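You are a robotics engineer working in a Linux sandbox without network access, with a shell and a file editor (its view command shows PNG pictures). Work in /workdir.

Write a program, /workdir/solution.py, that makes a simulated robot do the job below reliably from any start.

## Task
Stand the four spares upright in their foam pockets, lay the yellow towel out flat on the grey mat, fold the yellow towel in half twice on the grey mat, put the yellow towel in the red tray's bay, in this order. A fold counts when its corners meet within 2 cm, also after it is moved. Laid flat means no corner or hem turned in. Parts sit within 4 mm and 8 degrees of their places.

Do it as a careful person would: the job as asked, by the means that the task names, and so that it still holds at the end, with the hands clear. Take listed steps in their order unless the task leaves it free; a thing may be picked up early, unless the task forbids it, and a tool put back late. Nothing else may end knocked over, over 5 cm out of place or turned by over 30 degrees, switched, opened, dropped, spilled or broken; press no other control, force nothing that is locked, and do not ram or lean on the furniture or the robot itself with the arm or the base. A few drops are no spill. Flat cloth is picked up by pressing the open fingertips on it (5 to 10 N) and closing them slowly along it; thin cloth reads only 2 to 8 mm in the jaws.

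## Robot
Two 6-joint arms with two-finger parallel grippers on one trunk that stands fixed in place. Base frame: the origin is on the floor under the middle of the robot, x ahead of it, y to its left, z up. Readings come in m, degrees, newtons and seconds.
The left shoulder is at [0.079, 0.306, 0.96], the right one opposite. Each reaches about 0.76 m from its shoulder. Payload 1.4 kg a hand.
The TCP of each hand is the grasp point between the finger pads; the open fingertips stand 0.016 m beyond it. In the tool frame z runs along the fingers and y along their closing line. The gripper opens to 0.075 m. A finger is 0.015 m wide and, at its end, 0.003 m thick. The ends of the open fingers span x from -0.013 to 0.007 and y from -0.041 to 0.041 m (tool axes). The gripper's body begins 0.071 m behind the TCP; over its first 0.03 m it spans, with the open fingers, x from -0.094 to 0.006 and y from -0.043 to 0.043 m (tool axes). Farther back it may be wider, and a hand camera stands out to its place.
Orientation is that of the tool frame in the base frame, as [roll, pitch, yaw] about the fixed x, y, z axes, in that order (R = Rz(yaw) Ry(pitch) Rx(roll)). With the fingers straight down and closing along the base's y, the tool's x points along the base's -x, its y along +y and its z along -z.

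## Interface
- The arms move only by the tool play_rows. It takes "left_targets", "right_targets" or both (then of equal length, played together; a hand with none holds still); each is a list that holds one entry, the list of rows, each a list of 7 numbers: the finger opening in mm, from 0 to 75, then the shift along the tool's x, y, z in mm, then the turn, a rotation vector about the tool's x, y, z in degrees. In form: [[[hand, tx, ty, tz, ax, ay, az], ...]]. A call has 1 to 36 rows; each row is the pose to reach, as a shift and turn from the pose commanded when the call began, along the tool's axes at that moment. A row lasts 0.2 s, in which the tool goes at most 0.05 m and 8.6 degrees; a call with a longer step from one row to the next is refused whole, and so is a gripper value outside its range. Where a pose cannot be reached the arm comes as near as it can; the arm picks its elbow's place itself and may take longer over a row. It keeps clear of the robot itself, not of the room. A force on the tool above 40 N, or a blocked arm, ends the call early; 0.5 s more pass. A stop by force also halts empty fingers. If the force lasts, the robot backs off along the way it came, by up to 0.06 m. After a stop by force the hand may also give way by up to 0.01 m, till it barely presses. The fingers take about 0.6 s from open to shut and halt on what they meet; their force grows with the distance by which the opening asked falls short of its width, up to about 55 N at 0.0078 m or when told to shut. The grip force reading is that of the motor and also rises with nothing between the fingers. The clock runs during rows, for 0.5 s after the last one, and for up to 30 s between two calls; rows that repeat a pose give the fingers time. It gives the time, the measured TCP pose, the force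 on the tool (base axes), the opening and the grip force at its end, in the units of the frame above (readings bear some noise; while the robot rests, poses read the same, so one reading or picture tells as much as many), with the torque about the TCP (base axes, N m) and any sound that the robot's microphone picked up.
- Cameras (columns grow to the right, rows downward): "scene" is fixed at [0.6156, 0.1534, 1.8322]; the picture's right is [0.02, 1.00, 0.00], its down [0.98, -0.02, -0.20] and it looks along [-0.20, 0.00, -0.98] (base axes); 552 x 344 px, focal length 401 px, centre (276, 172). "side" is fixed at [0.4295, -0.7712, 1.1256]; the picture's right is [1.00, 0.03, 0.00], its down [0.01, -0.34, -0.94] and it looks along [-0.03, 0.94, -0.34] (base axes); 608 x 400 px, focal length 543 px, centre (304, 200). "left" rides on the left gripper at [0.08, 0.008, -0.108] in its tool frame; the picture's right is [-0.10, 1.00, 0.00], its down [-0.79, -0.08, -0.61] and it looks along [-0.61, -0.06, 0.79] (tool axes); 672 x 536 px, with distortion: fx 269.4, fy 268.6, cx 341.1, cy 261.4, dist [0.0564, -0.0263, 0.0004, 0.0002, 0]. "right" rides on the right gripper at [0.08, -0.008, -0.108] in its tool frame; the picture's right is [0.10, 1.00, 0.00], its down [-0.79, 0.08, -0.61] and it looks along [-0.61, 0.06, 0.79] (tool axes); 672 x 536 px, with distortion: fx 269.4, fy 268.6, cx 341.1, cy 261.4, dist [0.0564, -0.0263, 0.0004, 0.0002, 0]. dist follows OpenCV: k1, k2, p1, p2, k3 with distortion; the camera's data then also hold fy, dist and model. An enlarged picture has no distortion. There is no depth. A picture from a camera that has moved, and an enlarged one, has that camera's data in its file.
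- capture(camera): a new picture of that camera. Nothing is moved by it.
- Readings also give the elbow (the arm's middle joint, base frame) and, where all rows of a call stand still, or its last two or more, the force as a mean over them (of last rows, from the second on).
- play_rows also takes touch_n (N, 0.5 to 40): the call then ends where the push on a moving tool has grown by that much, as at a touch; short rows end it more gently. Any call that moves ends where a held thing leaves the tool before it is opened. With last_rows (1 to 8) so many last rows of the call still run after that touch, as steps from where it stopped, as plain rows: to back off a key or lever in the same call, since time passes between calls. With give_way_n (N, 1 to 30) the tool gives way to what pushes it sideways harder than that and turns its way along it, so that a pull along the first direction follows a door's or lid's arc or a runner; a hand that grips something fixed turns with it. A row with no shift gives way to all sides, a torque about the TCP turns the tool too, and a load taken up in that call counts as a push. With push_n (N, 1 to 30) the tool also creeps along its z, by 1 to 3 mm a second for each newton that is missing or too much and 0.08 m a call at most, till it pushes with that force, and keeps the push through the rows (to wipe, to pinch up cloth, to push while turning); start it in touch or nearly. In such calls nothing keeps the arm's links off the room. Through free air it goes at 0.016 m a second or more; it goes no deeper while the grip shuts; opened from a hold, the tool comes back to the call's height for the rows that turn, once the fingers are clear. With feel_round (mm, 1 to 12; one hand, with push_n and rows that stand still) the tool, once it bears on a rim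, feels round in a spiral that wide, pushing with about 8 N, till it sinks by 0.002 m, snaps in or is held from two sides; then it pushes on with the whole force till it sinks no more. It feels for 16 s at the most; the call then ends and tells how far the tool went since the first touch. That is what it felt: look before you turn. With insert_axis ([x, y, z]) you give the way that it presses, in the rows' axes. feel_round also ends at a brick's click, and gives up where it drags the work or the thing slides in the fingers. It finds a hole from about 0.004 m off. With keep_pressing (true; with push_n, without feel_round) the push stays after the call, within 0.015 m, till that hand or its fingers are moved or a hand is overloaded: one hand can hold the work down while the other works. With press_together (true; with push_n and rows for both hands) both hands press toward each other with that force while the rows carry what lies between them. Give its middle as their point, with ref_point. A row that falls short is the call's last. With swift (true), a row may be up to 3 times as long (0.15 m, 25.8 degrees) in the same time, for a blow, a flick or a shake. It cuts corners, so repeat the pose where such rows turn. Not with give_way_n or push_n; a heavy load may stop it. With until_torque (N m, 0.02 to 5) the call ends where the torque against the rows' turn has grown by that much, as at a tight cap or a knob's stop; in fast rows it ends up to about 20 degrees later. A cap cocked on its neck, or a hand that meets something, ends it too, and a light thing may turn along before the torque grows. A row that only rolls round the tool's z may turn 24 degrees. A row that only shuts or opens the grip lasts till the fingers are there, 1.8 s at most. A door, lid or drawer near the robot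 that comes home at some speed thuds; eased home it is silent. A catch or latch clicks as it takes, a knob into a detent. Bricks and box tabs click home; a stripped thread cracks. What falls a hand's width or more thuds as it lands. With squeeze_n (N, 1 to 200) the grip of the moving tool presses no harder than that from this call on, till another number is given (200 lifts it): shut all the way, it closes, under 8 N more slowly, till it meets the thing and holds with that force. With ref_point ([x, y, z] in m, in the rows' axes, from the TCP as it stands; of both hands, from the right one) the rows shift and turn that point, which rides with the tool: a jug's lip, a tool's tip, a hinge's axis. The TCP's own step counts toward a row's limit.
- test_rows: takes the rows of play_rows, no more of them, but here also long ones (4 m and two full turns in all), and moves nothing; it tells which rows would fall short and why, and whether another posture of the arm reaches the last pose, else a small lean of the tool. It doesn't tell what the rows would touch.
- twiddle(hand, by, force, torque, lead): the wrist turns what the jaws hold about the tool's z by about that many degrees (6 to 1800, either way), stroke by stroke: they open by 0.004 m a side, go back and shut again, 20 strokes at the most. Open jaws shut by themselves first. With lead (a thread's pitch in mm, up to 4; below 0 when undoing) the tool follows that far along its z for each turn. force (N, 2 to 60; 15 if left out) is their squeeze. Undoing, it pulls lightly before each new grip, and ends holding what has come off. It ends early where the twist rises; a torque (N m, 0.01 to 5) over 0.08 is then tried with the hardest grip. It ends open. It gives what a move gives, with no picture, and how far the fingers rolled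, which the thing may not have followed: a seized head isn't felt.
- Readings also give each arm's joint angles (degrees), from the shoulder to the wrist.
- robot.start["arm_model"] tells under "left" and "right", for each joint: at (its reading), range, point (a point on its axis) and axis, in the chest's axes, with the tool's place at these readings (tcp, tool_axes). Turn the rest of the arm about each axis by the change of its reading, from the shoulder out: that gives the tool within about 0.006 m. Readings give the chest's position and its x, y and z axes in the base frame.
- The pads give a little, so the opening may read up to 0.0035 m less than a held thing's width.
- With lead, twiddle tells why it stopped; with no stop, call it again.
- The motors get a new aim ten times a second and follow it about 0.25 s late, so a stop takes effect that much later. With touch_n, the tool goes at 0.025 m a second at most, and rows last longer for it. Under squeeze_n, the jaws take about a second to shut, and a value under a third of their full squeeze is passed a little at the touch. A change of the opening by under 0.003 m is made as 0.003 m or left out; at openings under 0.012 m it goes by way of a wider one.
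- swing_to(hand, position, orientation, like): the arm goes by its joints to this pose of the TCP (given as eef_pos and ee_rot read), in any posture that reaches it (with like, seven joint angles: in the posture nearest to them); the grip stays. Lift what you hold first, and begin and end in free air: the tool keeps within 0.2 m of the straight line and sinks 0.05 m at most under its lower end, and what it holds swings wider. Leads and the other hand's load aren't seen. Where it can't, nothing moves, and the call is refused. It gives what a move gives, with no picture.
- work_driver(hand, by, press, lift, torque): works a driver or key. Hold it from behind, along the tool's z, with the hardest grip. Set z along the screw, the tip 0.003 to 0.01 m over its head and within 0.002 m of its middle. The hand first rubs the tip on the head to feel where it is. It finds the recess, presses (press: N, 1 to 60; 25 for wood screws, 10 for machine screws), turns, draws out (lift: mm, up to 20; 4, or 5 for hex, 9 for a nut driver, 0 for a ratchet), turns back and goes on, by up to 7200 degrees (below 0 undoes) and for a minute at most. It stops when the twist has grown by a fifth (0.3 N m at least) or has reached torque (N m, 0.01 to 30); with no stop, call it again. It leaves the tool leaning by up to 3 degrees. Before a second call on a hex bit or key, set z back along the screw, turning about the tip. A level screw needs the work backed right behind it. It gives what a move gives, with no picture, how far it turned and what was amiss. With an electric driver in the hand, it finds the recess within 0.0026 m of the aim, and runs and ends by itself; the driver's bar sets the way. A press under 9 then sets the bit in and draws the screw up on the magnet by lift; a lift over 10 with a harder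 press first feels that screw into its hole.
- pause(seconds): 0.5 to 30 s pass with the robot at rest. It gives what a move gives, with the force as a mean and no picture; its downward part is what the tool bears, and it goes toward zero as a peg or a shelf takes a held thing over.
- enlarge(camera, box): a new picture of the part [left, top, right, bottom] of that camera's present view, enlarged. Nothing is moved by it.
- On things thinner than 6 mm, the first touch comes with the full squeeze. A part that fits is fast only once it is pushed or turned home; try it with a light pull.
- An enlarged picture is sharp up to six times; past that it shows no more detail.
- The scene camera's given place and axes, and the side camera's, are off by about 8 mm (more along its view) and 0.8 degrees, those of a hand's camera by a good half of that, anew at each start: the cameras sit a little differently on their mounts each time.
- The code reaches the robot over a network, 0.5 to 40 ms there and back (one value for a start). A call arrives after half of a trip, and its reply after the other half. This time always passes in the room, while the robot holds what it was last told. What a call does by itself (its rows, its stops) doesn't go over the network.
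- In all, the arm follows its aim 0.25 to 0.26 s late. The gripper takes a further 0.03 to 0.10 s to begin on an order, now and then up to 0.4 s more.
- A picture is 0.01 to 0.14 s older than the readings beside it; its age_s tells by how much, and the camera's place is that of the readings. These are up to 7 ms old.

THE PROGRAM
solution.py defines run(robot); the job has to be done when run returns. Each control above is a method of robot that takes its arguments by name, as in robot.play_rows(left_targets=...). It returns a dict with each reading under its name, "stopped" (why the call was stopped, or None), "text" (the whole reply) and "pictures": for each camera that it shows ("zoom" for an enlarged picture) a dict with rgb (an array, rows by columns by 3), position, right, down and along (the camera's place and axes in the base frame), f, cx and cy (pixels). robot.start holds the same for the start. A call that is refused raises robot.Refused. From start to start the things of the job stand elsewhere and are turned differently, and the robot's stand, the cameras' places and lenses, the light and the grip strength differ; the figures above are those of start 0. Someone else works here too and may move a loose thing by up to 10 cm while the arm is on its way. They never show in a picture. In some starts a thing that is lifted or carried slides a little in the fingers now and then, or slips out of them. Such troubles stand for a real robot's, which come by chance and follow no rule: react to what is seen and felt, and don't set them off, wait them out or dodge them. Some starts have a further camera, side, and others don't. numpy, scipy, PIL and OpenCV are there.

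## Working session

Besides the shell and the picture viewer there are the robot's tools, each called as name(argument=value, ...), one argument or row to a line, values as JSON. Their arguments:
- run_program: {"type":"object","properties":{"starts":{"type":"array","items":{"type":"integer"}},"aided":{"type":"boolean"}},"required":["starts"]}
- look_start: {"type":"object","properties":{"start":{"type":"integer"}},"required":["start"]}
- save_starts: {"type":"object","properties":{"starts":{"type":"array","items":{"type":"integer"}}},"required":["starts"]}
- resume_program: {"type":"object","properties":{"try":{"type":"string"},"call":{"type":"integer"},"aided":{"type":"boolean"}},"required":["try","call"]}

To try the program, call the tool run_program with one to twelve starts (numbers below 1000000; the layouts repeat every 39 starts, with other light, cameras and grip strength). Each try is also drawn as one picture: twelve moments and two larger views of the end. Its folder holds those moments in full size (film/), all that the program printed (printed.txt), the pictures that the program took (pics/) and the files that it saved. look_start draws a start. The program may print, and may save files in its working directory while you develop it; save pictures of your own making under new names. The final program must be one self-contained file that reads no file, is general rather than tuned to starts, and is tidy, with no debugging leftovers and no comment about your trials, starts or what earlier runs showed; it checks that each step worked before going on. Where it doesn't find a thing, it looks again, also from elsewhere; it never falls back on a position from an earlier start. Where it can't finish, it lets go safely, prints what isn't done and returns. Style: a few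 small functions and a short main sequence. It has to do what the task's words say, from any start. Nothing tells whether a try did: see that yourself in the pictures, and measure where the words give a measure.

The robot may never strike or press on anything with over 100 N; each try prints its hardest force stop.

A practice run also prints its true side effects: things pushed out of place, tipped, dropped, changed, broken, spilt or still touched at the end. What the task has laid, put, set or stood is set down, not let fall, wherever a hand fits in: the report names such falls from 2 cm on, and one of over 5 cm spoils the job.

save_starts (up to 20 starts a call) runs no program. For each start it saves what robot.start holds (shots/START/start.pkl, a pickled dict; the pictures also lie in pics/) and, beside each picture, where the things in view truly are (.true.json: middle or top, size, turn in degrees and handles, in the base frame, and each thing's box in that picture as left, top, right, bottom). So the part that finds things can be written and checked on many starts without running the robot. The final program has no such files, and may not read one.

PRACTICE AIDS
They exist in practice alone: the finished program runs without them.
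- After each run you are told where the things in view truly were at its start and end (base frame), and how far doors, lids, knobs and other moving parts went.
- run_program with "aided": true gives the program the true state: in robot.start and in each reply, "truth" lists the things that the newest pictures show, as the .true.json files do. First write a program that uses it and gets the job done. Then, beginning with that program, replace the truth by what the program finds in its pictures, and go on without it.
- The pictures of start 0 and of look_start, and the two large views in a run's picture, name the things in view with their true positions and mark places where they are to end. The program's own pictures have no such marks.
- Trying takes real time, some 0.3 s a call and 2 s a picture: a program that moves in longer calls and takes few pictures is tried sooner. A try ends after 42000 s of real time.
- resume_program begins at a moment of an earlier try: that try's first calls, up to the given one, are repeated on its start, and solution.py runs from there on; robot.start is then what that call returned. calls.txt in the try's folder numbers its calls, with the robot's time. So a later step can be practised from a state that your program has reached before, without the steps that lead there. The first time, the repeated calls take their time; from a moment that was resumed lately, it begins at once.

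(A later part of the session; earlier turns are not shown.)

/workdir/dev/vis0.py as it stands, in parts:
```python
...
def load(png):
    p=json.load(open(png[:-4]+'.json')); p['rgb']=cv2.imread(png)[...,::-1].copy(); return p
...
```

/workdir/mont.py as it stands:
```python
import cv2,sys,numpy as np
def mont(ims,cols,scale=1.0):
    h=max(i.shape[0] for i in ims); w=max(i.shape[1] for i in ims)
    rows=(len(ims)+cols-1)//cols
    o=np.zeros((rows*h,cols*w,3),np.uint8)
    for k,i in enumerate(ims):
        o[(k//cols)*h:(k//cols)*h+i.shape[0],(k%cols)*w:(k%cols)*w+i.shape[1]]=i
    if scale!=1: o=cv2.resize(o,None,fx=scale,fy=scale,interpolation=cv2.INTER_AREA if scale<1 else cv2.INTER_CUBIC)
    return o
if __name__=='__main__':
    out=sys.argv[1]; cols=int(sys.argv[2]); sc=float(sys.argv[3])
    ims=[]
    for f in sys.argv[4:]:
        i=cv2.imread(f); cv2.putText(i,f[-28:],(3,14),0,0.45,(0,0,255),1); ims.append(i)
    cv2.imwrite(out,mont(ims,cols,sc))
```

```bash
cd /workdir; python dev/t46.py 030 027 026 | grep -v "let go" | head -150
```

```text
026_start17 197.1 fold1 B-A [-5.  8.] C-D [6. 8.] yaw -1
     closed C-D [13.  6.] {'left': ([-117, -139, 9], 0.0063)} D [ -78. -155.   10.]
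     fold_a placed  B,C,D [[-5, 7], [-15, -3], [-19, -31]]       z [ 5 14 23 17] spread 41 A moved [ 6. -1.]
     fold_a end     B,C,D [[-5, 7], [-17, 4], [-20, -11]]        z [ 5 13 25 27] spread 23 A moved [ 6. -1.]
     turn_b end     B,C,D [[-5, 8], [-21, 13], [-20, -2]]        z [ 5 13 23 30] spread 25 
     stow   closed  B,C,D [[-6, -1], [-10, 6], [-16, 3]]         z [18 24 41 42] spread 16 
     stow   placed  B,C,D [[-5, -4], [-10, 8], [-14, 6]]         z [15 24 39 42] spread 15 
     stow   end     B,C,D [[-5, 13], [-23, 27], [-21, 15]]       z [ 7 13 16 23] spread 35 
     stow   end     B,C,D [[-5, 13], [-23, 27], [-21, 15]]       z [ 7 13 16 23] spread 35 
026_start2 129.5 fold1 B-A [-8. 12.] C-D [7. 8.] yaw -1
     closed C-D [5. 8.] {'left': ([-61, -149, 8], 0.005)} D [ -39. -153.    9.]
     fold_a placed  B,C,D [[-9, 11], [-5, 8], [-13, -4]]         z [ 3 12 19 29] spread 16 A moved [1. 1.]
     fold_a end     B,C,D [[-9, 11], [-7, 10], [-16, 3]]         z [ 3  7 13 22] spread 16 A moved [1. 1.]
     turn_b end     B,C,D [[-8, 11], [-4, 8], [-14, 2]]          z [ 3  9 12 20] spread 14 
     stow   closed  B,C,D [[-5, -8], [1, 0], [-4, -2]]           z [ 7 10 34 37] spread 10 
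     stow   placed  B,C,D [[-4, -8], [3, 5], [-3, 7]]            z [ 9 16 35 40] spread 15 
     stow   end     B,C,D [[-8, 12], [-5, 9], [-13, 11]]         z [ 7  7 16 27] spread 17 
     stow   end     B,C,D [[-8, 12], [-5, 9], [-13, 11]]         z [ 7  7 16 27] spread 17 
026_start45 156.9 fold1 B-A [-4.  9.] C-D [34. 23.] yaw -2
     closed C-D [30. 17.] {'left': ([-14, -119, 6], 0.0048)} D [ -10. -136.    3.]
     fold_a placed  B,C,D [[-4, 8], [-21, -10], [39, -194]]      z [ 3  9 34  3] spread 206 A moved [-0.  1.]
     fold_a end     B,C,D [[-4, 9], [-33, 7], [39, -193]]        z [ 3  9 14  3] spread 212 A moved [0. 0.]
026_start45 323.4 fold1 B-A [-5. 10.] C-D [ 7. 11.] yaw -1
     closed C-D [22. 10.] {'left': ([-70, -138, 5], 0.0067)} D [ -22. -174.   10.]
     fold_a placed  B,C,D [[-4, 10], [3, 21], [-24, 4]]          z [ 3 11 32 69] spread 32 A moved [ -2. -11.]
     fold_a end     B,C,D [[-8, 14], [-88, 165], [-135, 148]]    z [ 3 11 14 17] spread 200 A moved [-3.  9.]
026_start48 305.9 fold1 B-A [-5.  8.] C-D [-1.  4.] yaw -2
     closed C-D [3. 0.] {'left': ([24, -134, 6], 0.0065)} D [  36. -140.   19.]
     fold_a placed  B,C,D [[-4, 8], [-12, 3], [-16, 2]]          z [ 3  9 30 33] spread 16 A moved [ 2. -2.]
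     fold_a end     B,C,D [[-4, 8], [-19, 11], [-16, 3]]         z [ 3  9 14 21] spread 22 A moved [ 2. -2.]
     turn_b end     B,C,D [[-5, 7], [-19, 10], [-16, 2]]         z [ 3  9 15 21] spread 21 
     stow   closed  B,C,D [[5, -13], [-5, -10], [-16, -7]]       z [16 18 29 45] spread 22 
     stow   placed  B,C,D [[3, -9], [-6, -4], [-17, 4]]          z [12 18 27 42] spread 24 
     stow   end     B,C,D [[-8, 11], [-21, 14], [-20, 13]]       z [ 7  8 12 26] spread 25 
     stow   end     B,C,D [[-8, 11], [-21, 14], [-20, 13]]       z [ 7  8 12 26] spread 25 
026_start6 231.6 fold1 B-A [-6.  7.] C-D [13.  8.] yaw -4
     closed C-D [20. -4.] {'left': ([-22, -152, 7], 0.006)} D [ -19. -156.   14.]
     fold_a placed  B,C,D [[-5, 6], [-26, 5], [-48, 0]]          z [ 4 12 25 24] spread 48 A moved [22. -0.]
     fold_a end     B,C,D [[-5, 6], [-30, 11], [-50, -1]]        z [ 4 12 14 21] spread 50 A moved [22.  3.]
     turn_b end     B,C,D [[-4, 7], [-35, 25], [-53, 11]]        z [ 4 12 16 25] spread 54 
     stow   closed  B,C,D [[3, -13], [-35, -6], [-37, 5]]        z [ 3 14 22 38] spread 44 
     stow   placed  B,C,D [[1, -12], [-37, -4], [-42, 5]]        z [ 9 24 31 49] spread 46 
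     stow   end     B,C,D [[2, 8], [-33, 21], [-47, 12]]         z [ 3 12  9 34] spread 49 
     stow   closed  B,C,D [[-2, 0], [-29, 5], [-40, 25]]         z [ 5 22 17 51] spread 47 
     stow   placed  B,C,D [[-1, -6], [-29, 0], [-44, 17]]        z [17 30 23 57] spread 49 
     stow   end     B,C,D [[4, 14], [-33, 28], [-44, 19]]        z [ 3  8  5 34] spread 48 
     stow   closed  B,C,D [[4, 4], [-36, 22], [-39, 14]]         z [18 13 18 49] spread 44 
     stow   placed  B,C,D [[0, 8], [-58, 8], [-4, -91]]          z [21 14 32  7] spread 113 
     stow   end     B,C,D [[-1, 26], [-64, 13], [-18, -94]]      z [ 7  9 47  7] spread 121 
026_start80 209.1 fold1 B-A [ 2. 10.] C-D [35. 20.] yaw -2
     closed C-D [45. -0.] {'left': ([-101, -154, 7], 0.0047)} D [ -76. -167.    3.]
     fold_a placed  B,C,D [[2, 10], [0, 15], [-38, -19]]         z [ 3 10 20 29] spread 51 A moved [1. 1.]
     fold_a end     B,C,D [[2, 10], [0, 15], [-32, 13]]          z [ 3 10 15 27] spread 34 A moved [1. 2.]
     turn_b end     B,C,D [[3, 9], [4, 14], [-27, 16]]           z [ 3 10 15 26] spread 31 
     stow   closed  B,C,D [[2, -3], [6, 4], [-24, 10]]           z [12 17 24 45] spread 31 
     stow   placed  B,C,D [[10, -10], [14, -5], [-19, 10]]       z [ 8 22 28 48] spread 36 
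     stow   end     B,C,D [[-4, 19], [3, 24], [-23, 23]]         z [ 7  7 12 31] spread 33 
     stow   end     B,C,D [[-4, 19], [3, 24], [-23, 23]]         z [ 7  7 12 31] spread 33 
026_start84 308.8 fold1 B-A [-4.  7.] C-D [2. 8.] yaw -1
     closed C-D [15.  8.] {'left': ([-48, -140, 7], 0.0051)} D [  -1. -168.    3.]
     fold_a placed  B,C,D [[-5, 5], [-6, -2], [-23, -24]]        z [ 3 10 35 54] spread 34 A moved [ 0. -1.]
     fold_a end     B,C,D [[-5, 5], [-7, 4], [-15, -5]]          z [ 3  9 16 25] spread 16 A moved [ 0. -1.]
     turn_b end     B,C,D [[-5, 6], [-6, 5], [-13, -4]]          z [ 3  9 15 22] spread 14 
     stow   closed  B,C,D [[-2, 2], [-2, 0], [-12, -2]]          z [ 3 17 26 33] spread 12 
     stow   placed  B,C,D [[-2, 8], [-2, 10], [-13, 11]]         z [ 7 16 28 35] spread 17 
     stow   end     B,C,D [[-2, 10], [-2, 14], [-9, 8]]          z [ 7 11 17 25] spread 14 
     stow   end     B,C,D [[-2, 10], [-2, 14], [-9, 8]]          z [ 7 11 17 25] spread 14 
026_start9 282.6 fold1 B-A [-8.  9.] C-D [3. 6.] yaw -3
     closed C-D [16. 13.] {'left': ([-1, -135, 7], 0.0051)} D [  27. -160.    6.]
     fold_a placed  B,C,D [[-9, 7], [-4, 1], [-23, -20]]         z [ 3 11 22 48] spread 31 A moved [-2.  1.]
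     fold_a end     B,C,D [[-8, 6], [-1, 2], [-7, -4]]           z [ 3 10 14 21] spread 10 A moved [-3.  3.]
     turn_b end     B,C,D [[-7, 6], [0, 2], [-5, -2]]            z [ 3 10 15 21] spread 9 
     stow   closed  B,C,D [[1, -4], [-1, 3], [-6, -1]]           z [ 8 24 39 44] spread 8 
     stow   placed  B,C,D [[-5, -1], [-7, 11], [-12, 10]]        z [21 25 38 44] spread 16 
     stow   end     B,C,D [[-10, 4], [-4, 7], [-8, 3]]           z [ 7 14 19 25] spread 11 
     stow   end     B,C,D [[-10, 4], [-4, 7], [-8, 3]]           z [ 7 14 19 25] spread 11 
027_start39 482.7 fold1 B-A [2. 7.] C-D [23. 17.] yaw -4
027_start40 471.3 fold1 B-A [-5.  8.] C-D [-4.  3.] yaw -2
     closed C-D [1. 4.] {'left': ([-135, -136, 7], 0.0056)} D [ -78. -155.    8.]
     fold_a placed  B,C,D [[-5, 7], [3, 2], [-2, -5]]            z [ 3 10 20 24] spread 12 A moved [-2.  4.]
     fold_a end     B,C,D [[-5, 7], [3, 2], [2, -4]]             z [ 3 10 13 19] spread 13 A moved [-2.  4.]
     turn_b end     B,C,D [[-6, 7], [3, 3], [5, -5]]             z [ 3 10 14 19] spread 16 
     stow   closed  B,C,D [[-1, -6], [5, 0], [4, -9]]            z [10 16 36 45] spread 10 
     stow   placed  B,C,D [[1, -5], [10, 14], [9, 10]]           z [ 6 10 36 45] spread 21 
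     stow   end     B,C,D [[-3, -3], [8, 11], [6, 9]]            z [ 7 12 37 44] spread 18 
027_start41 386.0 fold1 B-A [-0.  4.] C-D [4. 3.] yaw -1
     closed C-D [8. 2.] {'left': ([-111, -140, 8], 0.006)} D [ -60. -160.    3.]
     fold_a placed  B,C,D [[0, 4], [13, -2], [0, -11]]           z [ 3 12 17 22] spread 16 A moved [0. 0.]
     fold_a end     B,C,D [[0, 3], [13, -3], [1, -13]]           z [ 3 12 17 23] spread 16 A moved [-1.  4.]
027_start42 464.2 fold1 B-A [1. 7.] C-D [6. 4.] yaw -2
     closed C-D [14.  5.] {'left': ([-122, -118, 7], 0.0043)} D [ -74. -140.    5.]
     fold_a placed  B,C,D [[1, 5], [11, 7], [-19, -23]]          z [ 3 12 26 54] spread 42 A moved [-2. -2.]
     fold_a end     B,C,D [[1, 4], [13, 8], [0, -6]]             z [ 3 10 15 23] spread 19 A moved [-2. -1.]
027_start44 398.6 fold1 B-A [-1.  5.] C-D [2. 1.] yaw -2
     closed C-D [8. 4.] {'left': ([-74, -140, 6], 0.0044)} D [ -23. -171.    3.]
     fold_a placed  B,C,D [[-1, 2], [6, 5], [-18, -28]]          z [ 3 11 18 57] spread 41 A moved [-0.  3.]
     fold_a end     B,C,D [[-1, 2], [7, 5], [3, -7]]             z [ 3 10 16 21] spread 13 A moved [-0.  3.]
     turn_b end     B,C,D [[-1, 2], [7, 5], [5, -6]]             z [ 3  9 15 21] spread 11 
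     stow   closed  B,C,D [[-1, 2], [4, 5], [1, 3]]              z [16 25 35 37] spread 6 
     stow   placed  B,C,D [[-1, 6], [4, 12], [1, 11]]            z [19 28 36 39] spread 13 
     stow   end     B,C,D [[0, 4], [11, 6], [9, 1]]              z [ 7 12 16 23] spread 13 
027_start48 443.9 fold1 B-A [-2.  8.] C-D [7. 6.] yaw 2
     closed C-D [ 2. -9.] {'left': ([6, -127, 6], 0.0063)} D [  53. -142.   10.]
     fold_a placed  B,C,D [[-2, 4], [0, 29], [-10, -15]]         z [ 3  7 20 43] spread 45 A moved [-2. -8.]
     fold_a end     B,C,D [[-2, 5], [10, 33], [-6, 1]]           z [ 3  7 15 37] spread 35 A moved [-1. -9.]
027_start49 370.9 fold1 B-A [-6.  7.] C-D [2. 3.] yaw -2
     closed C-D [13.  2.] {'left': ([-136, -132, 7], 0.0067)} D [ -96. -160.    3.]
     fold_a placed  B,C,D [[-6, 5], [5, 14], [-13, 0]]           z [ 3  9 13 30] spread 23 A moved [-6. -2.]
     fold_a end     B,C,D [[-5, 5], [9, 14], [-7, 1]]            z [ 3  9 12 22] spread 21 A moved [-7. -2.]
027_start53 540.6 fold1 B-A [-0.  9.] C-D [-1.  1.] yaw -1
     closed C-D [9. 4.] {'left': ([-19, -146, 7], 0.0054)} D [  32. -169.    4.]
     fold_a placed  B,C,D [[-2, 8], [3, -1], [-9, -7]]           z [ 3 10 24 29] spread 17 A moved [2. 2.]
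     fold_a end     B,C,D [[-2, 8], [4, 0], [-4, -8]]            z [ 3 10 18 23] spread 16 A moved [1. 8.]
     turn_b end     B,C,D [[-3, 7], [5, 0], [-2, -8]]            z [ 3 10 16 22] spread 15 
     stow   closed  B,C,D [[-2, -5], [7, -5], [0, -7]]           z [11 30 36 37] spread 9 
     stow   placed  B,C,D [[-2, 1], [7, 3], [0, 2]]              z [14 33 39 41] spread 9 
     stow   end     B,C,D [[-7, 13], [0, 10], [-6, 6]]           z [ 7 13 20 26] spread 15 
027_start58 461.7 fold1 B-A [8. 5.] C-D [3. 2.] yaw -5
030_start11 421.8 fold1 B-A [-9. 13.] C-D [ 3. 11.] yaw -2
030_start11 674.8 fold1 B-A [-2.  8.] C-D [-3.  4.] yaw 1
030_start14 267.3 fold1 B-A [-2.  6.] C-D [-1.  9.] yaw -1
     closed C-D [4. 8.] {'left': ([-15, -139, 6], 0.0044)} D [  36. -165.    8.]
     fold_a placed  B,C,D [[-2, 6], [-1, 5], [-8, -16]]          z [ 3  9 23 38] spread 23 A moved [-1.  5.]
     fold_a end     B,C,D [[-2, 5], [2, 5], [-1, -7]]            z [ 3  8 15 24] spread 12 A moved [-4.  8.]
030_start14 596.2 fold1 B-A [-3.  7.] C-D [-2.  7.] yaw 0
     closed C-D [-1.  2.] {'left': ([-10, -132, 5], 0.0059)} D [  44. -142.   15.]
     fold_a placed  B,C,D [[-3, 5], [-3, 6], [-2, -4]]           z [ 5 12 18 23] spread 10 A moved [-2.  5.]
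     fold_a end     B,C,D [[-2, 5], [3, 6], [5, -6]]             z [ 5 12 17 21] spread 13 A moved [-5.  6.]
030_start15 475.2 fold1 B-A [-6.  7.] C-D [-4. 10.] yaw -1
     closed C-D [9. 8.] {'left': ([-135, -126, 7], 0.006)} D [ -92. -149.    3.]
     fold_a placed  B,C,D [[-7, 7], [-2, 6], [-39, -24]]         z [ 6 13 22 58] spread 48 A moved [-1.  1.]
     fold_a end     B,C,D [[-7, 6], [-2, 6], [-10, -4]]          z [ 5 12 18 31] spread 13 A moved [-1.  2.]
     turn_b end     B,C,D [[-5, 6], [0, 6], [-6, 0]]             z [ 4  9 15 22] spread 8 
     stow   closed  B,C,D [[1, -7], [5, -3], [-3, -7]]           z [ 6 12 22 44] spread 9 
     stow   placed  B,C,D [[-1, -9], [6, 7], [-2, 14]]           z [20 18 35 54] spread 23 
     stow   end     B,C,D [[-6, 18], [2, 20], [-1, 16]]          z [ 7  7 12 25] spread 20 
030_start18 390.5 fold1 B-A [-1.  2.] C-D [24. 16.] yaw 0
030_start20 309.1 fold1 B-A [-1.  4.] C-D [-2.  8.] yaw -1
     closed C-D [2. 1.] {'left': ([-118, -122, 7], 0.0062)} D [ -61. -140.   14.]
     fold_a placed  B,C,D [[-3, 3], [4, 9], [-3, 2]]             z [ 6 12 31 47] spread 10 A moved [ 0. -4.]
     fold_a end     B,C,D [[-2, 3], [5, 13], [12, 5]]            z [ 3  9 14 15] spread 14 A moved [ 0. -4.]
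     turn_b end     B,C,D [[-5, 4], [4, 14], [15, 6]]            z [ 4  6 12 15] spread 20 
     stow   closed  B,C,D [[-4, 4], [-2, 11], [14, 11]]          z [13 23 37 46] spread 19 
     stow   placed  B,C,D [[-5, 7], [-4, 18], [13, 22]]          z [18 26 38 46] spread 26 
     stow   end     B,C,D [[-2, 6], [-1, 24], [17, 17]]          z [ 7 12 12 16] spread 24 
030_start24 474.6 fold1 B-A [-13.  13.] C-D [5. 8.] yaw -2
030_start25 165.9 fold1 B-A [-63.  98.] C-D [78.  2.] yaw -37
030_start25 357.3 fold1 B-A [-2.  5.] C-D [1. 7.] yaw -2
     closed C-D [ 2. 10.] {'left': ([-91, -152, 6], 0.0068)} D [ -42. -163.   16.]
     fold_a placed  B,C,D [[-2, 2], [4, -1], [-2, -29]]          z [ 3 10 28 42] spread 31 A moved [-6.  3.]
```

```bash
cd /workdir; cat dev/show.py; ls runs/034_start0 | head -30; ls runs/034_start0/pics | tail -50 | tr '\n' ' '; sed -n '/STEP fold_across/,/STEP turn_bundle/p' runs/034_start0/log.txt | cut -c1-260; grep -n "" runs/034_start0/calls.txt | sed -n '/ 28[0-9]\./,/ 31[5-9]\./p' | cut -c1-140 | head -50
```

```text
import sys,pickle,glob,cv2,numpy as np
sys.path[:0]=['/workdir']
from mont import mont
def show(d,ids,cols=4,size=400,out='v/a.png',gain=True):
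    ims=[]
    for f in sorted(glob.glob(d+'/v*.pkl')):
        n=int(f.split('/v')[-1][:3]); tag=f.split('_')[-1][:-4]
        if n in ids or tag in ids:
            k=pickle.load(open(f,'rb')); im=k['picture']['rgb'][...,::-1].copy()
            if gain: im=np.clip(im*min(3,230/np.percentile(im,99)),0,255).astype(np.uint8)
            im=cv2.resize(im,None,fx=size/im.shape[1],fy=size/im.shape[1],interpolation=cv2.INTER_AREA)
            cv2.putText(im,f"{d.split('start')[-1]}:{n} {tag} t={k['t']}",(3,14),0,0.45,(0,0,255),1); ims.append(im)
    return ims
if __name__=='__main__':
    cols=int(sys.argv[1]); size=int(sys.argv[2]); ims=[]
    for spec in sys.argv[3:]:
        d,ids=spec.split(':'); ids=[int(i) if i.isdigit() else i for i in ids.split(',')]
        ims+=show('runs/'+d,ids,size=size)
    cv2.imwrite('v/a.png',mont(ims,cols))
calls.txt
film
film.png
log.txt
pics
printed.txt
solution.py
v001_left.pkl
v002_right.pkl
v003_left.pkl
v004_right.pkl
v005_left.pkl
v006_right.pkl
v007_zoom.pkl
v008_zoom.pkl
v009_zoom.pkl
v010_zoom.pkl
v011_zoom.pkl
v012_zoom.pkl
v013_zoom.pkl
v014_zoom.pkl
v015_zoom.pkl
v016_zoom.pkl
v017_zoom.pkl
v018_zoom.pkl
v019_left.pkl
v020_zoom.pkl
v021_right.pkl
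v022_zoom.pkl
v023_zoom.pkl
192_zoom.json 192_zoom.png 193_zoom.json 193_zoom.png 194_zoom.json 194_zoom.png 197_left.json 197_left.png 202_zoom.json 202_zoom.png 205_zoom.json 205_zoom.png 206_left.json 206_left.png 210_zoom.json 210_zoom.png 214_zoom.json 214_zoom.png 216_zoom.json 216_zoom.png 217_zoom.json 217_zoom.png 218_zoom.json 218_zoom.png 225_zoom.json 225_zoom.png 226_zoom.json 226_zoom.png 227_zoom.json 227_zoom.png 229_right.json 229_right.png 235_zoom.json 235_zoom.png 240_zoom.json 240_zoom.png 244_zoom.json 244_zoom.png 247_zoom.json 247_zoom.png 249_zoom.json 249_zoom.png 250_zoom.json 250_zoom.png 251_zoom.json 251_zoom.png 252_zoom.json 252_zoom.png 253_zoom.json 253_zoom.png STEP fold_across 284.1
FOLD left start [-152, -162, 3] end [-124, 217, 3] shove 0 0.0
pinch left [-152, -162, 0] [0.0531 0.9986 0.    ] 0.0 True 0.03 pitch 0 lean 11
   t=290.6 left p=[0.3723 0.0392 0.8002] e=[-0.4 -1.6  1.7] r=[-0.4 -0.3 -0.4] tilt=10 F=[0.2 1.2 1. ] w=0.0374 g=0.0 dq=[ 0.2 -0.5  0.4 -0.4 -0.1 -0.2]
   look left 206 d [ 0.3 -0.7  0.5] [-0.2 -0.5  0.5] sd [0.3 0.3 0.6]
   view 48 left
   hem -1.0 0.52
   t=292.2 left p=[0.3727 0.0402 0.7526] e=[ 0.1  0.4 -1.9] r=[ 0. -0.  0.] tilt=11 F=[-0.3 -1.4  2. ] w=0.0374 g=0.0 dq=[-0.   0.1  0.3 -0.4  0.  -0. ]
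   t=293.8 left p=[0.3725 0.0405 0.7405] e=[-0.1  0.8  2. ] r=[ 0.   0.1 -0.1] tilt=11 F=[-0.3  0.2  3.4] w=0.0374 g=0.1 dq=[-0.1 -0.3  0.   0.3 -0.  -0.2]
   t=297.2 left p=[0.3698 0.0574 0.7414] e=[-3.6  2.3  2.3] r=[ 0.6  1.1 -0.3] tilt=26 F=[ 2.1 -5.4  6.9] w=0.0059 g=8.2 dq=[ 0.1  0.1 -0.3  1.2 -0.2 -0.4]
   grip 297.9 [(0.0059, 8.6)] None
GLANCE closed 297.9 [[-88, -157, 12], [-99, -161, 7], [-64, 205, 3], [-59, 211, 14]] {'left': ([-154, -133, 6], 0.0059)}
   t=299.4 left p=[0.371  0.067  0.7673] e=[ 0.5 -2.5 -4. ] r=[-0.2 -0.2 -0.1] tilt=25 F=[ 4.7 -5.5 -0.8] w=0.0059 g=8.6 dq=[ 0.2  0.6 -0.4 -0.5 -0.1  0.1]
   held [(0.0059, 8.6)]
FOLD left b [-120, 205, 0] w 0.0059
   t=304.2 left p=[0.4039 0.3751 0.7817] e=[1.8 2.7 0.5] r=[ 0.3 -0.6 -0. ] tilt=53 F=[-4.8 -4.4  1.1] w=0.0057 g=7.3 dq=[-0.2  0.  -0.6  0.   0.1 -0.3]
GLANCE arched 304.2 [[-48, 197, 42], [-57, 188, 57], [-64, 205, 3], [-59, 211, 14]] {'left': ([-120, 184, 47], 0.0057)}
   look left 299 d [ 1.2  1.5 -0.2] [ 0.2 -0.6 -0.4] sd [0.4 0.4 0.6]
   view 49 left
   t=306.0 left p=[0.4068 0.3954 0.7565] e=[ 3.5 -0.1  2.5] r=[-0.2 -0.3 -0.1] tilt=52 F=[-4.5 -5.4  1.2] w=0.0057 g=7.6 dq=[ 0.2  0.5 -1.6  1.  -0.3 -0.2]
   t=306.8 left p=[0.4051 0.3957 0.7566] e=[1.8 0.2 2.6] r=[-0.4 -0.2 -0.2] tilt=52 F=[ 5.2  2.2 -0.5] w=0.0057 g=7.5 dq=[ 0.   0.5 -1.4  1.3 -0.3 -0.5]
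GLANCE placed 306.8 [[-46, 215, 19], [-57, 210, 34], [-65, 212, 3], [-60, 218, 13]] {'left': ([-119, 205, 22], 0.0057)}
   lean [np.float64(52.0)]
   grip 307.7 [(0.0187, 0.0)] None
   t=308.4 left p=[0.4054 0.405  0.7584] e=[-0.3 -0.6 -2.3] r=[-0.4  0.4  0.1] tilt=51 F=[ 5.1  3.9 -1.6] w=0.0187 g=0.1 dq=[-0.   0.8 -0.6  0.4 -0.2  0.1]
   t=310.4 left p=[0.4146 0.4645 0.7948] e=[6.1 5.2 1.5] r=[ 0.9 -1.4  0. ] tilt=45 F=[ 1.   0.  -2.4] w=0.0297 g=0.0 dq=[-0.1  0.3 -1.7 -0.1 -0.1 -0.2]
GLANCE let go 310.4 [[-46, 215, 14], [-52, 210, 20], [-64, 213, 3], [-59, 219, 11]] {}
   t=314.5 left p=[0.1153 0.5136 0.9849] e=[1.7 0.2 4.9] r=[ 1.2 -0.4 -0.3] tilt=1 F=[0.4 2.  0.4] w=0.0297 g=0.1 dq=[ 0.4 -1.  -0.4  0.1  0.   0.1]
   view 50 zoom
TOWEL 50 314.5 box [152. 193.] at [-128.  130.] yaw -3.7 area 0.268 TRUE [[-46, 215, 14], [-52, 210, 20], [-64, 213, 3], [-59, 219, 11]] open 0.28 d01,12,23,30,02,13=[8, 12, 8, 14, 18, 11]
   view 51 zoom
folded? [ 7.8 -1.3] 0.932
   view 52 zoom
MISFIT 52 4 true 18 seen 9 with covered 16 [[-51, 209, 26], [-48, 217, 6], [-47, 217, 6], [-47, 217, 6], [-62, 215, 3]]
SPREAD fold_across 52 [8, 8, 11, 12, 14, 18] {}
STEP turn_bundle 314.5
160:160 282.9 s play_rows
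161:161 284.1 s play_rows
162:162 284.1 s enlarge
163:163 284.1 s enlarge
164:164 284.3 s enlarge
165:165 284.3 s enlarge
166:166 290.6 s play_rows
167:167 290.6 s capture
168:168 292.2 s play_rows
169:169 293.8 s play_rows
170:170 297.2 s play_rows
171:171 297.9 s play_rows
172:172 297.9 s enlarge
173:173 299.4 s play_rows
174:174 304.2 s play_rows
175:175 304.2 s enlarge
176:176 304.2 s capture
177:177 306.0 s play_rows
178:178 306.8 s play_rows
179:179 306.8 s enlarge
180:180 307.7 s play_rows
181:181 308.4 s play_rows
182:182 310.4 s play_rows
183:183 310.4 s enlarge
184:184 314.5 s play_rows
185:185 314.6 s enlarge
186:186 314.6 s enlarge
187:187 314.8 s enlarge
188:188 320.4 s play_rows
189:189 322.1 s play_rows
190:190 327.3 s play_rows
191:191 328.8 s play_rows
192:192 333.8 s play_rows
193:193 333.8 s enlarge
194:194 333.9 s enlarge
195:195 334.1 s enlarge
196:196 340.5 s play_rows
197:197 340.5 s capture
198:198 342.1 s play_rows
199:199 343.4 s play_rows
200:200 347.4 s play_rows
201:201 348.1 s play_rows
202:202 348.1 s enlarge
203:203 349.9 s play_rows
204:204 352.8 s play_rows
205:205 360.4 s play_rows
206:206 364.8 s play_rows
207:207 364.8 s enlarge
208:208 368.8 s play_rows
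209:209 370.1 s play_rows
```

```bash
cd /workdir; cat src/a_base.py | sed -n 1,130p; sed -n 1,120p src/b_sight.py
```

```text
"""Stands four spares in their foam pockets, then spreads, folds and stows the yellow towel."""
import contextlib
import copy
import functools
import itertools

import cv2
import numpy as np
from scipy import ndimage
from scipy.optimize import lsq_linear
from scipy.spatial.transform import Rotation
import pickle, time  #dbg
LOG = []  #dbg
def note(*words):  #dbg
    if not LOG: LOG.append(open('log.txt', 'a', buffering=1)); np.set_printoptions(precision=4, suppress=True, linewidth=220)  #dbg
    print(*words, file=LOG[0])  #dbg

HANDS = ("left", "right")
SIDE, OTHER = {"left": 1, "right": -1}, {"left": "right", "right": "left"}
X, Y, Z = np.eye(3)

# Sizes in metres.
TABLE, TABLE_SIZE, TABLE_SHIFT = 0.735, (0.58, 1.2), 0.05
MAT_SIZE = (0.45, 0.70)
TRAY_SIZE, TRAY_RIM = (0.36, 0.23), TABLE + 0.030
BAY_SIZE, BAY_SHIFT, BAY_FLOOR = (0.27, 0.224), 0.042, TABLE + 0.004
FOAM_SIZE, FOAM_SHIFT, FOAM_TOP, POCKET_FLOOR = (0.084, 0.224), -0.135, TABLE + 0.020, TABLE + 0.006
BOARD_SIZE, BOARD_TOP = (0.32, 0.13), TABLE + 0.009
DECK_SIZE, DECK_TOP, TRAVEL = (0.35, 0.88), 0.865, 0.91
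FINGERTIP = 0.016

PATIENCE = 1300  # seconds after which the towel is not begun anew


class Trouble(Exception):
    """A step could not be done."""


# ---------------------------------------------------------------- geometry

def norm(v):
    return float(np.linalg.norm(v))


def first(items):
    return items[0]


def unit(v):
    return np.asarray(v, float) / max(norm(v), 1e-9)


def turn(vector):
    return cv2.Rodrigues(np.asarray(vector, float))[0]


def angle_of(R):
    return Rotation.from_matrix(R).as_rotvec()


def aligned(a, b):
    """The least turn that brings direction a to direction b."""
    return turn(unit(np.cross(a, b)) * np.arctan2(norm(np.cross(a, b)), a @ b))


def heading(yaw):
    return np.array([np.cos(yaw), np.sin(yaw), 0.0])


def bearing(v):
    return float(np.arctan2(v[1], v[0]))


def at_height(p, z):
    return np.array([p[0], p[1], z], float)


def tilt(axis):
    return float(np.arccos(np.clip(axis[2], -1, 1)))


def compose(a, b):
    """Pose b, which is given in the frame of pose a, in the base frame."""
    return a[0] + a[1] @ b[0], a[1] @ b[1]


def inverse(pose):
    return -pose[1].T @ pose[0], pose[1].T


def placed(pose, points):
    return pose[0] + points @ pose[1].T


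def raised(pose, height):
    return pose[0] + height * Z, pose[1]


def shifted(pose, change, pivot):
    """A pose moved by change[:3] and turned about the pivot by change[3:]."""
    Q = turn(change[3:])
    return pivot + change[:3] + Q @ (pose[0] - pivot), Q @ pose[1]


def hand_down(closing, pitch=0.0):
    """The tool with its fingers down and closing along a level line, pitched about that line."""
    y = unit(at_height(closing, 0))
    return turn(-y * pitch) @ np.c_[np.cross(y, -Z), y, -Z]


class Rect:
    """A level rectangle; its first axis points along yaw."""

    def __init__(self, centre, yaw, size):
        self.centre, self.yaw, self.size = np.array(centre, float), yaw, np.array(size, float)
        self.axes = turn(Z * yaw)
        self.pose = self.centre, self.axes

    def point(self, a, b, up=0.0):
        return self.centre + self.axes @ [a, b, up]

    def local(self, points):
        return (np.asarray(points) - self.centre) @ self.axes

    def outside(self, points):
        """How far points lie beyond the outline; negative inside."""
        return (np.abs(self.local(points)[..., :2]) - self.size / 2).max(-1)

    def corners(self):
        return np.array([self.point(*self.size * signs / 2) for signs in ((-1, -1), (1, -1), (1, 1), (-1, 1))])


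# ---------------------------------------------------------------- pictures

GREY, DARK, WHITE, WOOD, RED, PALE, YELLOW, AMBER, GREEN, NAVY, BLUE, UNSEEN = (1 << i for i in range(12))
DULL, ANY = GREY | DARK | WHITE, UNSEEN - 1


class View:
    """A picture with its camera, and a colour class for each pixel."""

    def __init__(self, picture, pose=None):
        self.picture, self.rgb = picture, picture["rgb"].astype(np.float32)
        self.pose = pose or self.stated_pose(picture)
        self.focal = np.array([picture["f"], picture.get("fy", picture["f"])])
        self.middle = np.array([picture["cx"], picture["cy"]]) - 0.5
        self.dist = np.array(picture.get("dist", np.zeros(5)), float)
        self.limit = np.array(self.rgb.shape[1::-1]) - 1

    @staticmethod
    def stated_pose(picture):
        u, _, v = np.linalg.svd(np.c_[picture["right"], picture["down"], picture["along"]])
        return np.array(picture["position"], float), u @ v

    def project(self, points, pose=None):
        eye, R = pose or self.pose
        P = (np.asarray(points, float) - eye) @ R
        flat = np.clip(P[..., :2] / np.maximum(P[..., 2:], 1e-6), -3, 3)
        x, y = flat[..., 0], flat[..., 1]
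        r = np.minimum(x * x + y * y, 2.8)
        k1, k2, p1, p2, _ = self.dist
        g = 1 + k1 * r + k2 * r * r
        bent = [x * g + 2 * p1 * x * y + p2 * (r + 2 * x * x), y * g + p1 * (r + 2 * y * y) + 2 * p2 * x * y]
        return np.stack(bent, -1) * self.focal + self.middle

    def rays(self, pixels):
        K = np.array([[self.focal[0], 0, self.middle[0]], [0, self.focal[1], self.middle[1]], [0, 0, 1]])
        flat = cv2.undistortPoints(np.asarray(pixels, float).reshape(-1, 1, 2), K, self.dist).reshape(-1, 2)
        return np.c_[flat, np.ones(len(flat))] @ self.pose[1].T

    def on_level(self, pixels, z):
        rays = self.rays(pixels)
        return self.pose[0] + rays * ((z - self.pose[0][2]) / rays[:, 2])[:, None]

    def holds(self, pixels, margin=0):
        return ((pixels >= margin) & (pixels <= self.limit - margin)).all(-1)

    def sample(self, image, pixels):
        at = np.asarray(pixels, np.float32)
        grid = at.reshape(-1, at.shape[-2], 2)
        values = cv2.remap(image, grid[..., 0], grid[..., 1], cv2.INTER_LINEAR, borderMode=cv2.BORDER_REPLICATE)
        return values.reshape(at.shape[:-1] + image.shape[2:])

    def classes_at(self, pixels):
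        i = np.clip(np.rint(pixels), 0, self.limit).astype(int)
        return np.where(self.holds(pixels), self.classes[i[..., 1], i[..., 0]], UNSEEN)

    def share(self, rect, colours):
        """How much of a rectangle shows in these colours."""
        points = placed(rect.pose, level_grid(0 * Z, rect.size, 0.005))
        return np.mean(self.classes_at(self.project(points)) & colours > 0)

    def tones(self):
        light = np.log(cv2.GaussianBlur(self.rgb, (0, 0), 0.8) + 4)
        return np.dstack([light[..., 0] - light[..., 1], light[..., 2] - light[..., 1], light[..., 1]])

    def find_grey(self, centre, size):
        """The tone of the mat, which is sought in a square round the centre."""
        pixels = self.project(level_grid(centre, (size, size), 0.016).reshape(-1, 3))
        seen = self.sample(self.tones(), pixels)[self.holds(pixels)]
        seen = seen[(np.abs(seen[:, 0] + 0.06) < 0.15) & (seen[:, 1] > -0.08) & (seen[:, 1] < 0.4)]
        if len(seen) < 10:
            raise Trouble("the mat is not in view")
        return np.median(seen[seen[:, 2] > np.percentile(seen[:, 2], 90) - 0.45], 0)

    def classify(self, grey):
        """Sorts the pixels by their colour relative to that of the mat."""
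        self.grey, self.tone = grey, self.tones() - np.float32(grey)
        red, blue, bright = self.tone.transpose(2, 0, 1)
        rules = {RED: (red > 0.5) & (blue > -0.5) & (bright + red > -1.2), YELLOW: (blue < -0.6) & (red > 0.05),
                 AMBER: (blue < -0.47) & (red > 0.25), GREEN: (red < -0.45) & (blue < -0.25),
                 BLUE: (blue > 0.3) & (blue + 0.55 * red > 0.21) | (blue > 0.42),
                 NAVY: (blue > 0.18) & (red < -0.13), DARK: bright < -0.8, PALE: (red < -0.06) & (blue < -0.05),
                 WOOD: (blue < -0.19) & (red > 0.04),
                 WHITE: (blue < 0.25 * (bright - 0.3).clip(-0.2)) & (red < 0.14) | (self.rgb.min(2) > 245)}
        self.classes = np.select(list(rules.values()), list(rules), GREY).astype(np.int16)
        return self

    def edge_offsets(self, pixels, normals, inner, outer, reach):
        """How far along each normal the picture changes from the inner colours to the outer ones.

        Where the outer colours include the inner ones, it has to get brighter."""
        steps = np.arange(-reach - 4, reach + 5)
        probes = pixels[:, None] + steps[None, :, None] * normals[:, None]
        classes, colours = self.classes_at(probes), self.sample(self.rgb, probes)
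        before, after = classes & inner[:, None] > 0, classes & outer[:, None] > 0
        slope = np.zeros(classes.shape)
        slope[:, 1:-1] = np.linalg.norm(colours[:, 2:] - colours[:, :-2], axis=2)
        score = slope / (1 + (steps / (0.7 * reach + 1)) ** 2)
        score[:, 4:-4] *= before[:, 1:-7] & before[:, 2:-6] & after[:, 6:-2] & after[:, 7:-1]
        score[:, 1:-1] *= (inner & ~outer > 0)[:, None] | (colours[:, 2:, 1] > colours[:, :-2, 1])
        rows, peak = np.arange(len(pixels)), score[:, 4:-4].argmax(1) + 4
        a, b, c = (slope[rows, peak + k] for k in (-1, 0, 1))
        return steps[peak] + np.clip(0.5 * (a - c) / np.minimum(a - 2 * b + c, -1e-3), -1, 1), score[rows, peak] > 3


def level_grid(centre, size, step):
    a, b = (np.arange(-s / 2, s / 2 + 1e-6, step) for s in size)
    return centre + np.stack(np.meshgrid(a, b, [0], indexing="ij"), -1)[:, :, 0]


def outline(rect, inner, outer, eye=None, heights=(TABLE,) * 4, step=0.008):
    """Edge samples of a rectangle: rows of point, step to the next, inner and outer colours.

    With an eye, the sides that face it are taken at these heights."""
    rows, corners = [], rect.corners()
    for a, b, height in zip(corners, np.roll(corners, -1, 0), heights):
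        points = np.linspace(a, b, round(norm(b - a) / step + 0.1))[1:-1]
        if eye is not None and (eye - a) @ np.cross(b - a, Z) > 0:
            points[:, 2] = height
```

```bash
cd /workdir; cat > dev/t72.py <<'E'
# montage: scene crops at "arched"/"placed" of fold 2 and the hand view at "arched"
import sys,re,glob,json,cv2,numpy as np,pickle
sys.path[:0]=['/workdir']
from mont import mont
ims=[]
for d in sys.argv[1:]:
    d='runs/'+d; calls=[l.split() for l in open(d+'/calls.txt')]
    step=None
    for l in open(d+'/log.txt'):
        if l.startswith('STEP'): step=l.split()[1]
        if step=='fold_across' and l.startswith(('GLANCE arched','GLANCE placed')):
            t=l.split()[2]; n=[int(c[0]) for c in calls if len(c)>3 and c[1]==t and c[3]=='enlarge'][0]
            im=cv2.imread(f'{d}/pics/{n:03d}_zoom.png'); m=np.all([im[...,0]<0.55*im[...,1],im[...,1]>0.7*im[...,2],im[...,2]>80],0)
            m=cv2.morphologyEx(m.astype(np.uint8),cv2.MORPH_OPEN,np.ones((7,7))); ys,xs=np.nonzero(m); cy,cx=int(ys.mean()),int(xs.mean())
            if 'placed' in l:
                c=im[max(0,cy-70):cy+70,cx-60:cx+110]; ims.append(cv2.resize(c,(476,392),interpolation=cv2.INTER_CUBIC))
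            else:
                h=cv2.imread(f'{d}/pics/{n+1:03d}_left.png'); ims.append(cv2.resize(h,(476,392)))
print(im.shape)
cv2.imwrite('v/a.png',mont(ims,4))
E
python dev/t72.py 034_start0 034_start1 034_start12 034_start13 034_start14 034_start2
```

```text
[ WARN:0@0.031] global loadsave.cpp:275 findDecoder imread_('runs/034_start0/pics/176_left.png'): can't open/read file: check file path/integrity
Traceback (most recent call last):
  File "/workdir/dev/t72.py", line 18, in <module>
    h=cv2.imread(f'{d}/pics/{n+1:03d}_left.png'); ims.append(cv2.resize(h,(476,392)))
                                                             ~~~~~~~~~~^^^^^^^^^^^^^
cv2.error: OpenCV(4.12.0) /io/opencv/modules/imgproc/src/resize.cpp:4208: error: (-215:Assertion failed) !ssize.empty() in function 'resize'
```

View /workdir/v/a.png

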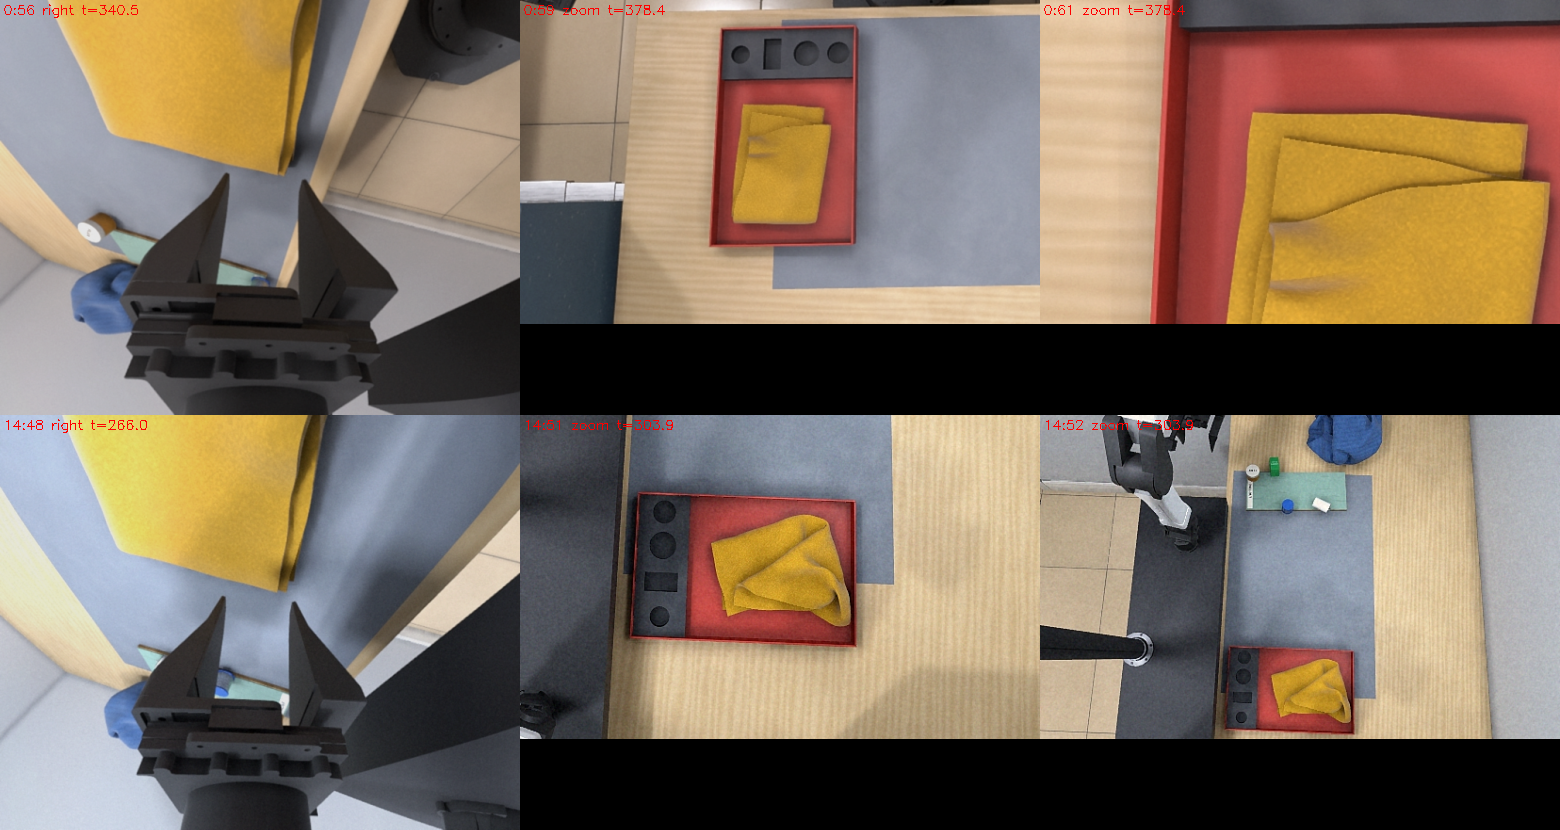

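```bash
cd /workdir; for d in 034_start0 034_start1 034_start12 034_start13 034_start14 034_start2; do echo $d $(ls runs/$d/pics | grep png | tr '\n' ' ' | sed 's/.png//g'); done; cat > dev/t72.py <<'E'
# montage: scene crops at "placed" of fold 2 and the hand view at "arched"
import sys,re,glob,json,cv2,numpy as np,pickle,os
sys.path[:0]=['/workdir']
from mont import mont
ims=[]
for d in sys.argv[1:]:
    d='runs/'+d; calls=[l.split() for l in open(d+'/calls.txt')]
    step=None; want=False
    for l in open(d+'/log.txt'):
        if l.startswith('STEP'): step=l.split()[1]
        if step=='fold_across' and l.startswith('GLANCE arched'): want=True
        if want and l.startswith('   view'):
            want=False; k=pickle.load(open(f'{d}/v{int(l.split()[1]):03d}_left.pkl','rb')); ims.append(cv2.resize(k['picture']['rgb'][...,::-1].copy(),(476,392)))
        if step=='fold_across' and l.startswith('GLANCE placed'):
            t=l.split()[2]; n=[int(c[0]) for c in calls if len(c)>3 and c[1]==t and c[3]=='enlarge'][0]
            f=f'{d}/pics/{n:03d}_zoom.png'
            if not os.path.exists(f): ims.append(np.zeros((392,476,3),np.uint8)); continue
            im=cv2.imread(f); m=np.all([im[...,0]<0.55*im[...,1],im[...,1]>0.7*im[...,2],im[...,2]>80],0)
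            m=cv2.morphologyEx(m.astype(np.uint8),cv2.MORPH_OPEN,np.ones((7,7))); ys,xs=np.nonzero(m); cy,cx=int(np.median(ys)),int(np.median(xs))
            c=im[max(0,cy-70):cy+70,cx-60:cx+110]; ims.append(cv2.resize(c,(476,392),interpolation=cv2.INTER_CUBIC))
cv2.imwrite('v/a.png',mont(ims,4))
E
python dev/t72.py 034_start0 034_start1 034_start12 034_start13 034_start14 034_start2
```

```text
034_start0 000_left 000_right 000_scene 000_side 002_scene 004_left 005_right 008_left 009_right 011_left 012_right 015_zoom 016_zoom 017_zoom 018_zoom 019_zoom 020_zoom 021_zoom 022_zoom 023_zoom 024_zoom 025_zoom 026_zoom 029_left 039_zoom 042_right 063_zoom 067_zoom 069_left 090_zoom 091_zoom 095_left 096_right 114_zoom 115_zoom 119_left 120_right 138_zoom 139_zoom 142_left 143_right 161_zoom 162_zoom 165_left 166_right 172_zoom 175_zoom 176_zoom 178_zoom 179_left 180_right 183_zoom 188_zoom 191_zoom 192_zoom 193_zoom 194_zoom 197_left 202_zoom 205_zoom 206_left 210_zoom 214_zoom 216_zoom 217_zoom 218_zoom 225_zoom 226_zoom 227_zoom 229_right 235_zoom 240_zoom 244_zoom 247_zoom 249_zoom 250_zoom 251_zoom 252_zoom 253_zoom
034_start1 000_left 000_right 000_scene 000_side 002_scene 004_left 005_right 008_left 009_right 011_left 012_right 015_zoom 016_zoom 017_zoom 018_zoom 019_zoom 020_zoom 021_zoom 022_zoom 023_zoom 024_zoom 025_zoom 026_zoom 029_right 039_zoom 042_left 062_zoom 066_zoom 069_right 089_zoom 090_zoom 094_left 095_right 113_zoom 114_zoom 118_left 119_right 125_zoom 128_zoom 129_zoom 131_zoom 132_left 133_right 137_zoom 141_zoom 145_zoom 146_zoom 147_zoom 148_zoom 150_left 156_zoom 160_zoom 161_left 164_zoom 168_zoom 170_zoom 171_zoom 172_zoom 175_left 184_zoom 187_zoom 190_right 208_zoom 211_left 231_zoom 232_zoom
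034_start12 000_left 000_right 000_scene 000_side 002_scene 004_left 005_right 008_left 009_right 011_left 012_right 015_zoom 016_zoom 017_zoom 018_zoom 019_zoom 020_zoom 021_zoom 022_zoom 023_zoom 024_zoom 025_zoom 026_zoom 030_left 041_zoom 044_right 065_zoom 069_zoom 073_left 096_zoom 097_zoom 101_left 102_right 121_zoom 122_zoom 123_zoom 124_zoom 126_left 127_right 145_zoom 146_zoom 150_left 151_right 169_zoom 170_zoom 174_left 175_right 180_zoom 183_zoom 184_zoom 187_zoom 188_left 189_right 192_zoom 196_zoom 200_zoom 201_zoom 202_zoom 203_zoom 205_left 210_zoom 214_zoom 215_left 218_zoom 222_zoom 224_zoom 225_zoom 226_zoom 229_left 234_zoom 239_zoom 240_zoom
034_start13 000_left 000_right 000_scene 000_side 002_scene 004_left 005_right 008_left 009_right 011_left 012_right 015_zoom 016_zoom 017_zoom 018_zoom 019_zoom 020_zoom 021_zoom 022_zoom 023_zoom 024_zoom 025_zoom 026_zoom 027_zoom 030_right 040_zoom 044_left 064_zoom 068_zoom 071_right 091_zoom 092_zoom 096_left 097_right 117_zoom 118_zoom 120_left 121_right 127_zoom 131_zoom 132_zoom 134_zoom 135_left 136_right 139_zoom 144_zoom 147_zoom 148_zoom 149_zoom 150_zoom 153_left 158_zoom 162_zoom 163_left 166_zoom 170_zoom 172_zoom 173_zoom 174_zoom 177_left 186_zoom 189_right 205_zoom 209_zoom 212_left 231_zoom 232_zoom
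034_start14 000_left 000_right 000_scene 000_side 002_scene 004_left 006_right 008_left 009_right 011_left 012_right 015_zoom 016_zoom 017_zoom 018_zoom 019_zoom 020_zoom 021_zoom 022_zoom 023_zoom 024_zoom 025_zoom 026_zoom 029_left 039_zoom 042_right 063_zoom 067_zoom 069_left 089_zoom 090_zoom 094_left 095_right 113_zoom 114_zoom 118_left 119_right 124_zoom 128_zoom 129_zoom 131_zoom 132_left 133_right 136_zoom 141_zoom 144_zoom 145_zoom 146_zoom 147_zoom 150_left 155_zoom 159_zoom 160_left 163_zoom 167_zoom 169_zoom 170_zoom 171_zoom 178_zoom 179_zoom 180_zoom 183_right 188_zoom 194_zoom 197_zoom 200_zoom 203_zoom 204_zoom 205_zoom 206_zoom 209_left 218_zoom 222_zoom 224_right 243_zoom 244_zoom
034_start2 000_left 000_right 000_scene 000_side 002_scene 005_left 006_right 008_left 009_right 011_left 012_right 015_zoom 016_zoom 017_zoom 018_zoom 019_zoom 020_zoom 021_zoom 022_zoom 023_zoom 024_zoom 025_zoom 026_zoom 029_left 039_zoom 042_right 065_zoom 067_left 087_zoom 093_zoom 095_left 114_zoom 115_zoom 119_left 120_right 125_zoom 129_zoom 130_zoom 132_zoom 133_left 134_right 137_zoom 142_zoom 145_zoom 146_zoom 147_zoom 148_zoom 151_left 156_zoom 160_zoom 161_left 164_zoom 168_zoom 170_zoom 171_zoom 172_zoom 175_left 184_zoom 187_right 195_zoom 200_zoom 202_right 221_zoom 224_zoom 227_left 246_zoom 247_zoomTraceback (most recent call last):
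  File "/workdir/dev/t72.py", line 15, in <module>
    t=l.split()[2]; n=[int(c[0]) for c in calls if len(c)>3 and c[1]==t and c[3]=='enlarge'][0]
                      ~~~~~~~~~~~~~~~~~~~~~~~~~~~~~~~~~~~~~~~~~~~~~~~~~~~~~~~~~~~~~~~~~~~~~~^^^
IndexError: list index out of range
```

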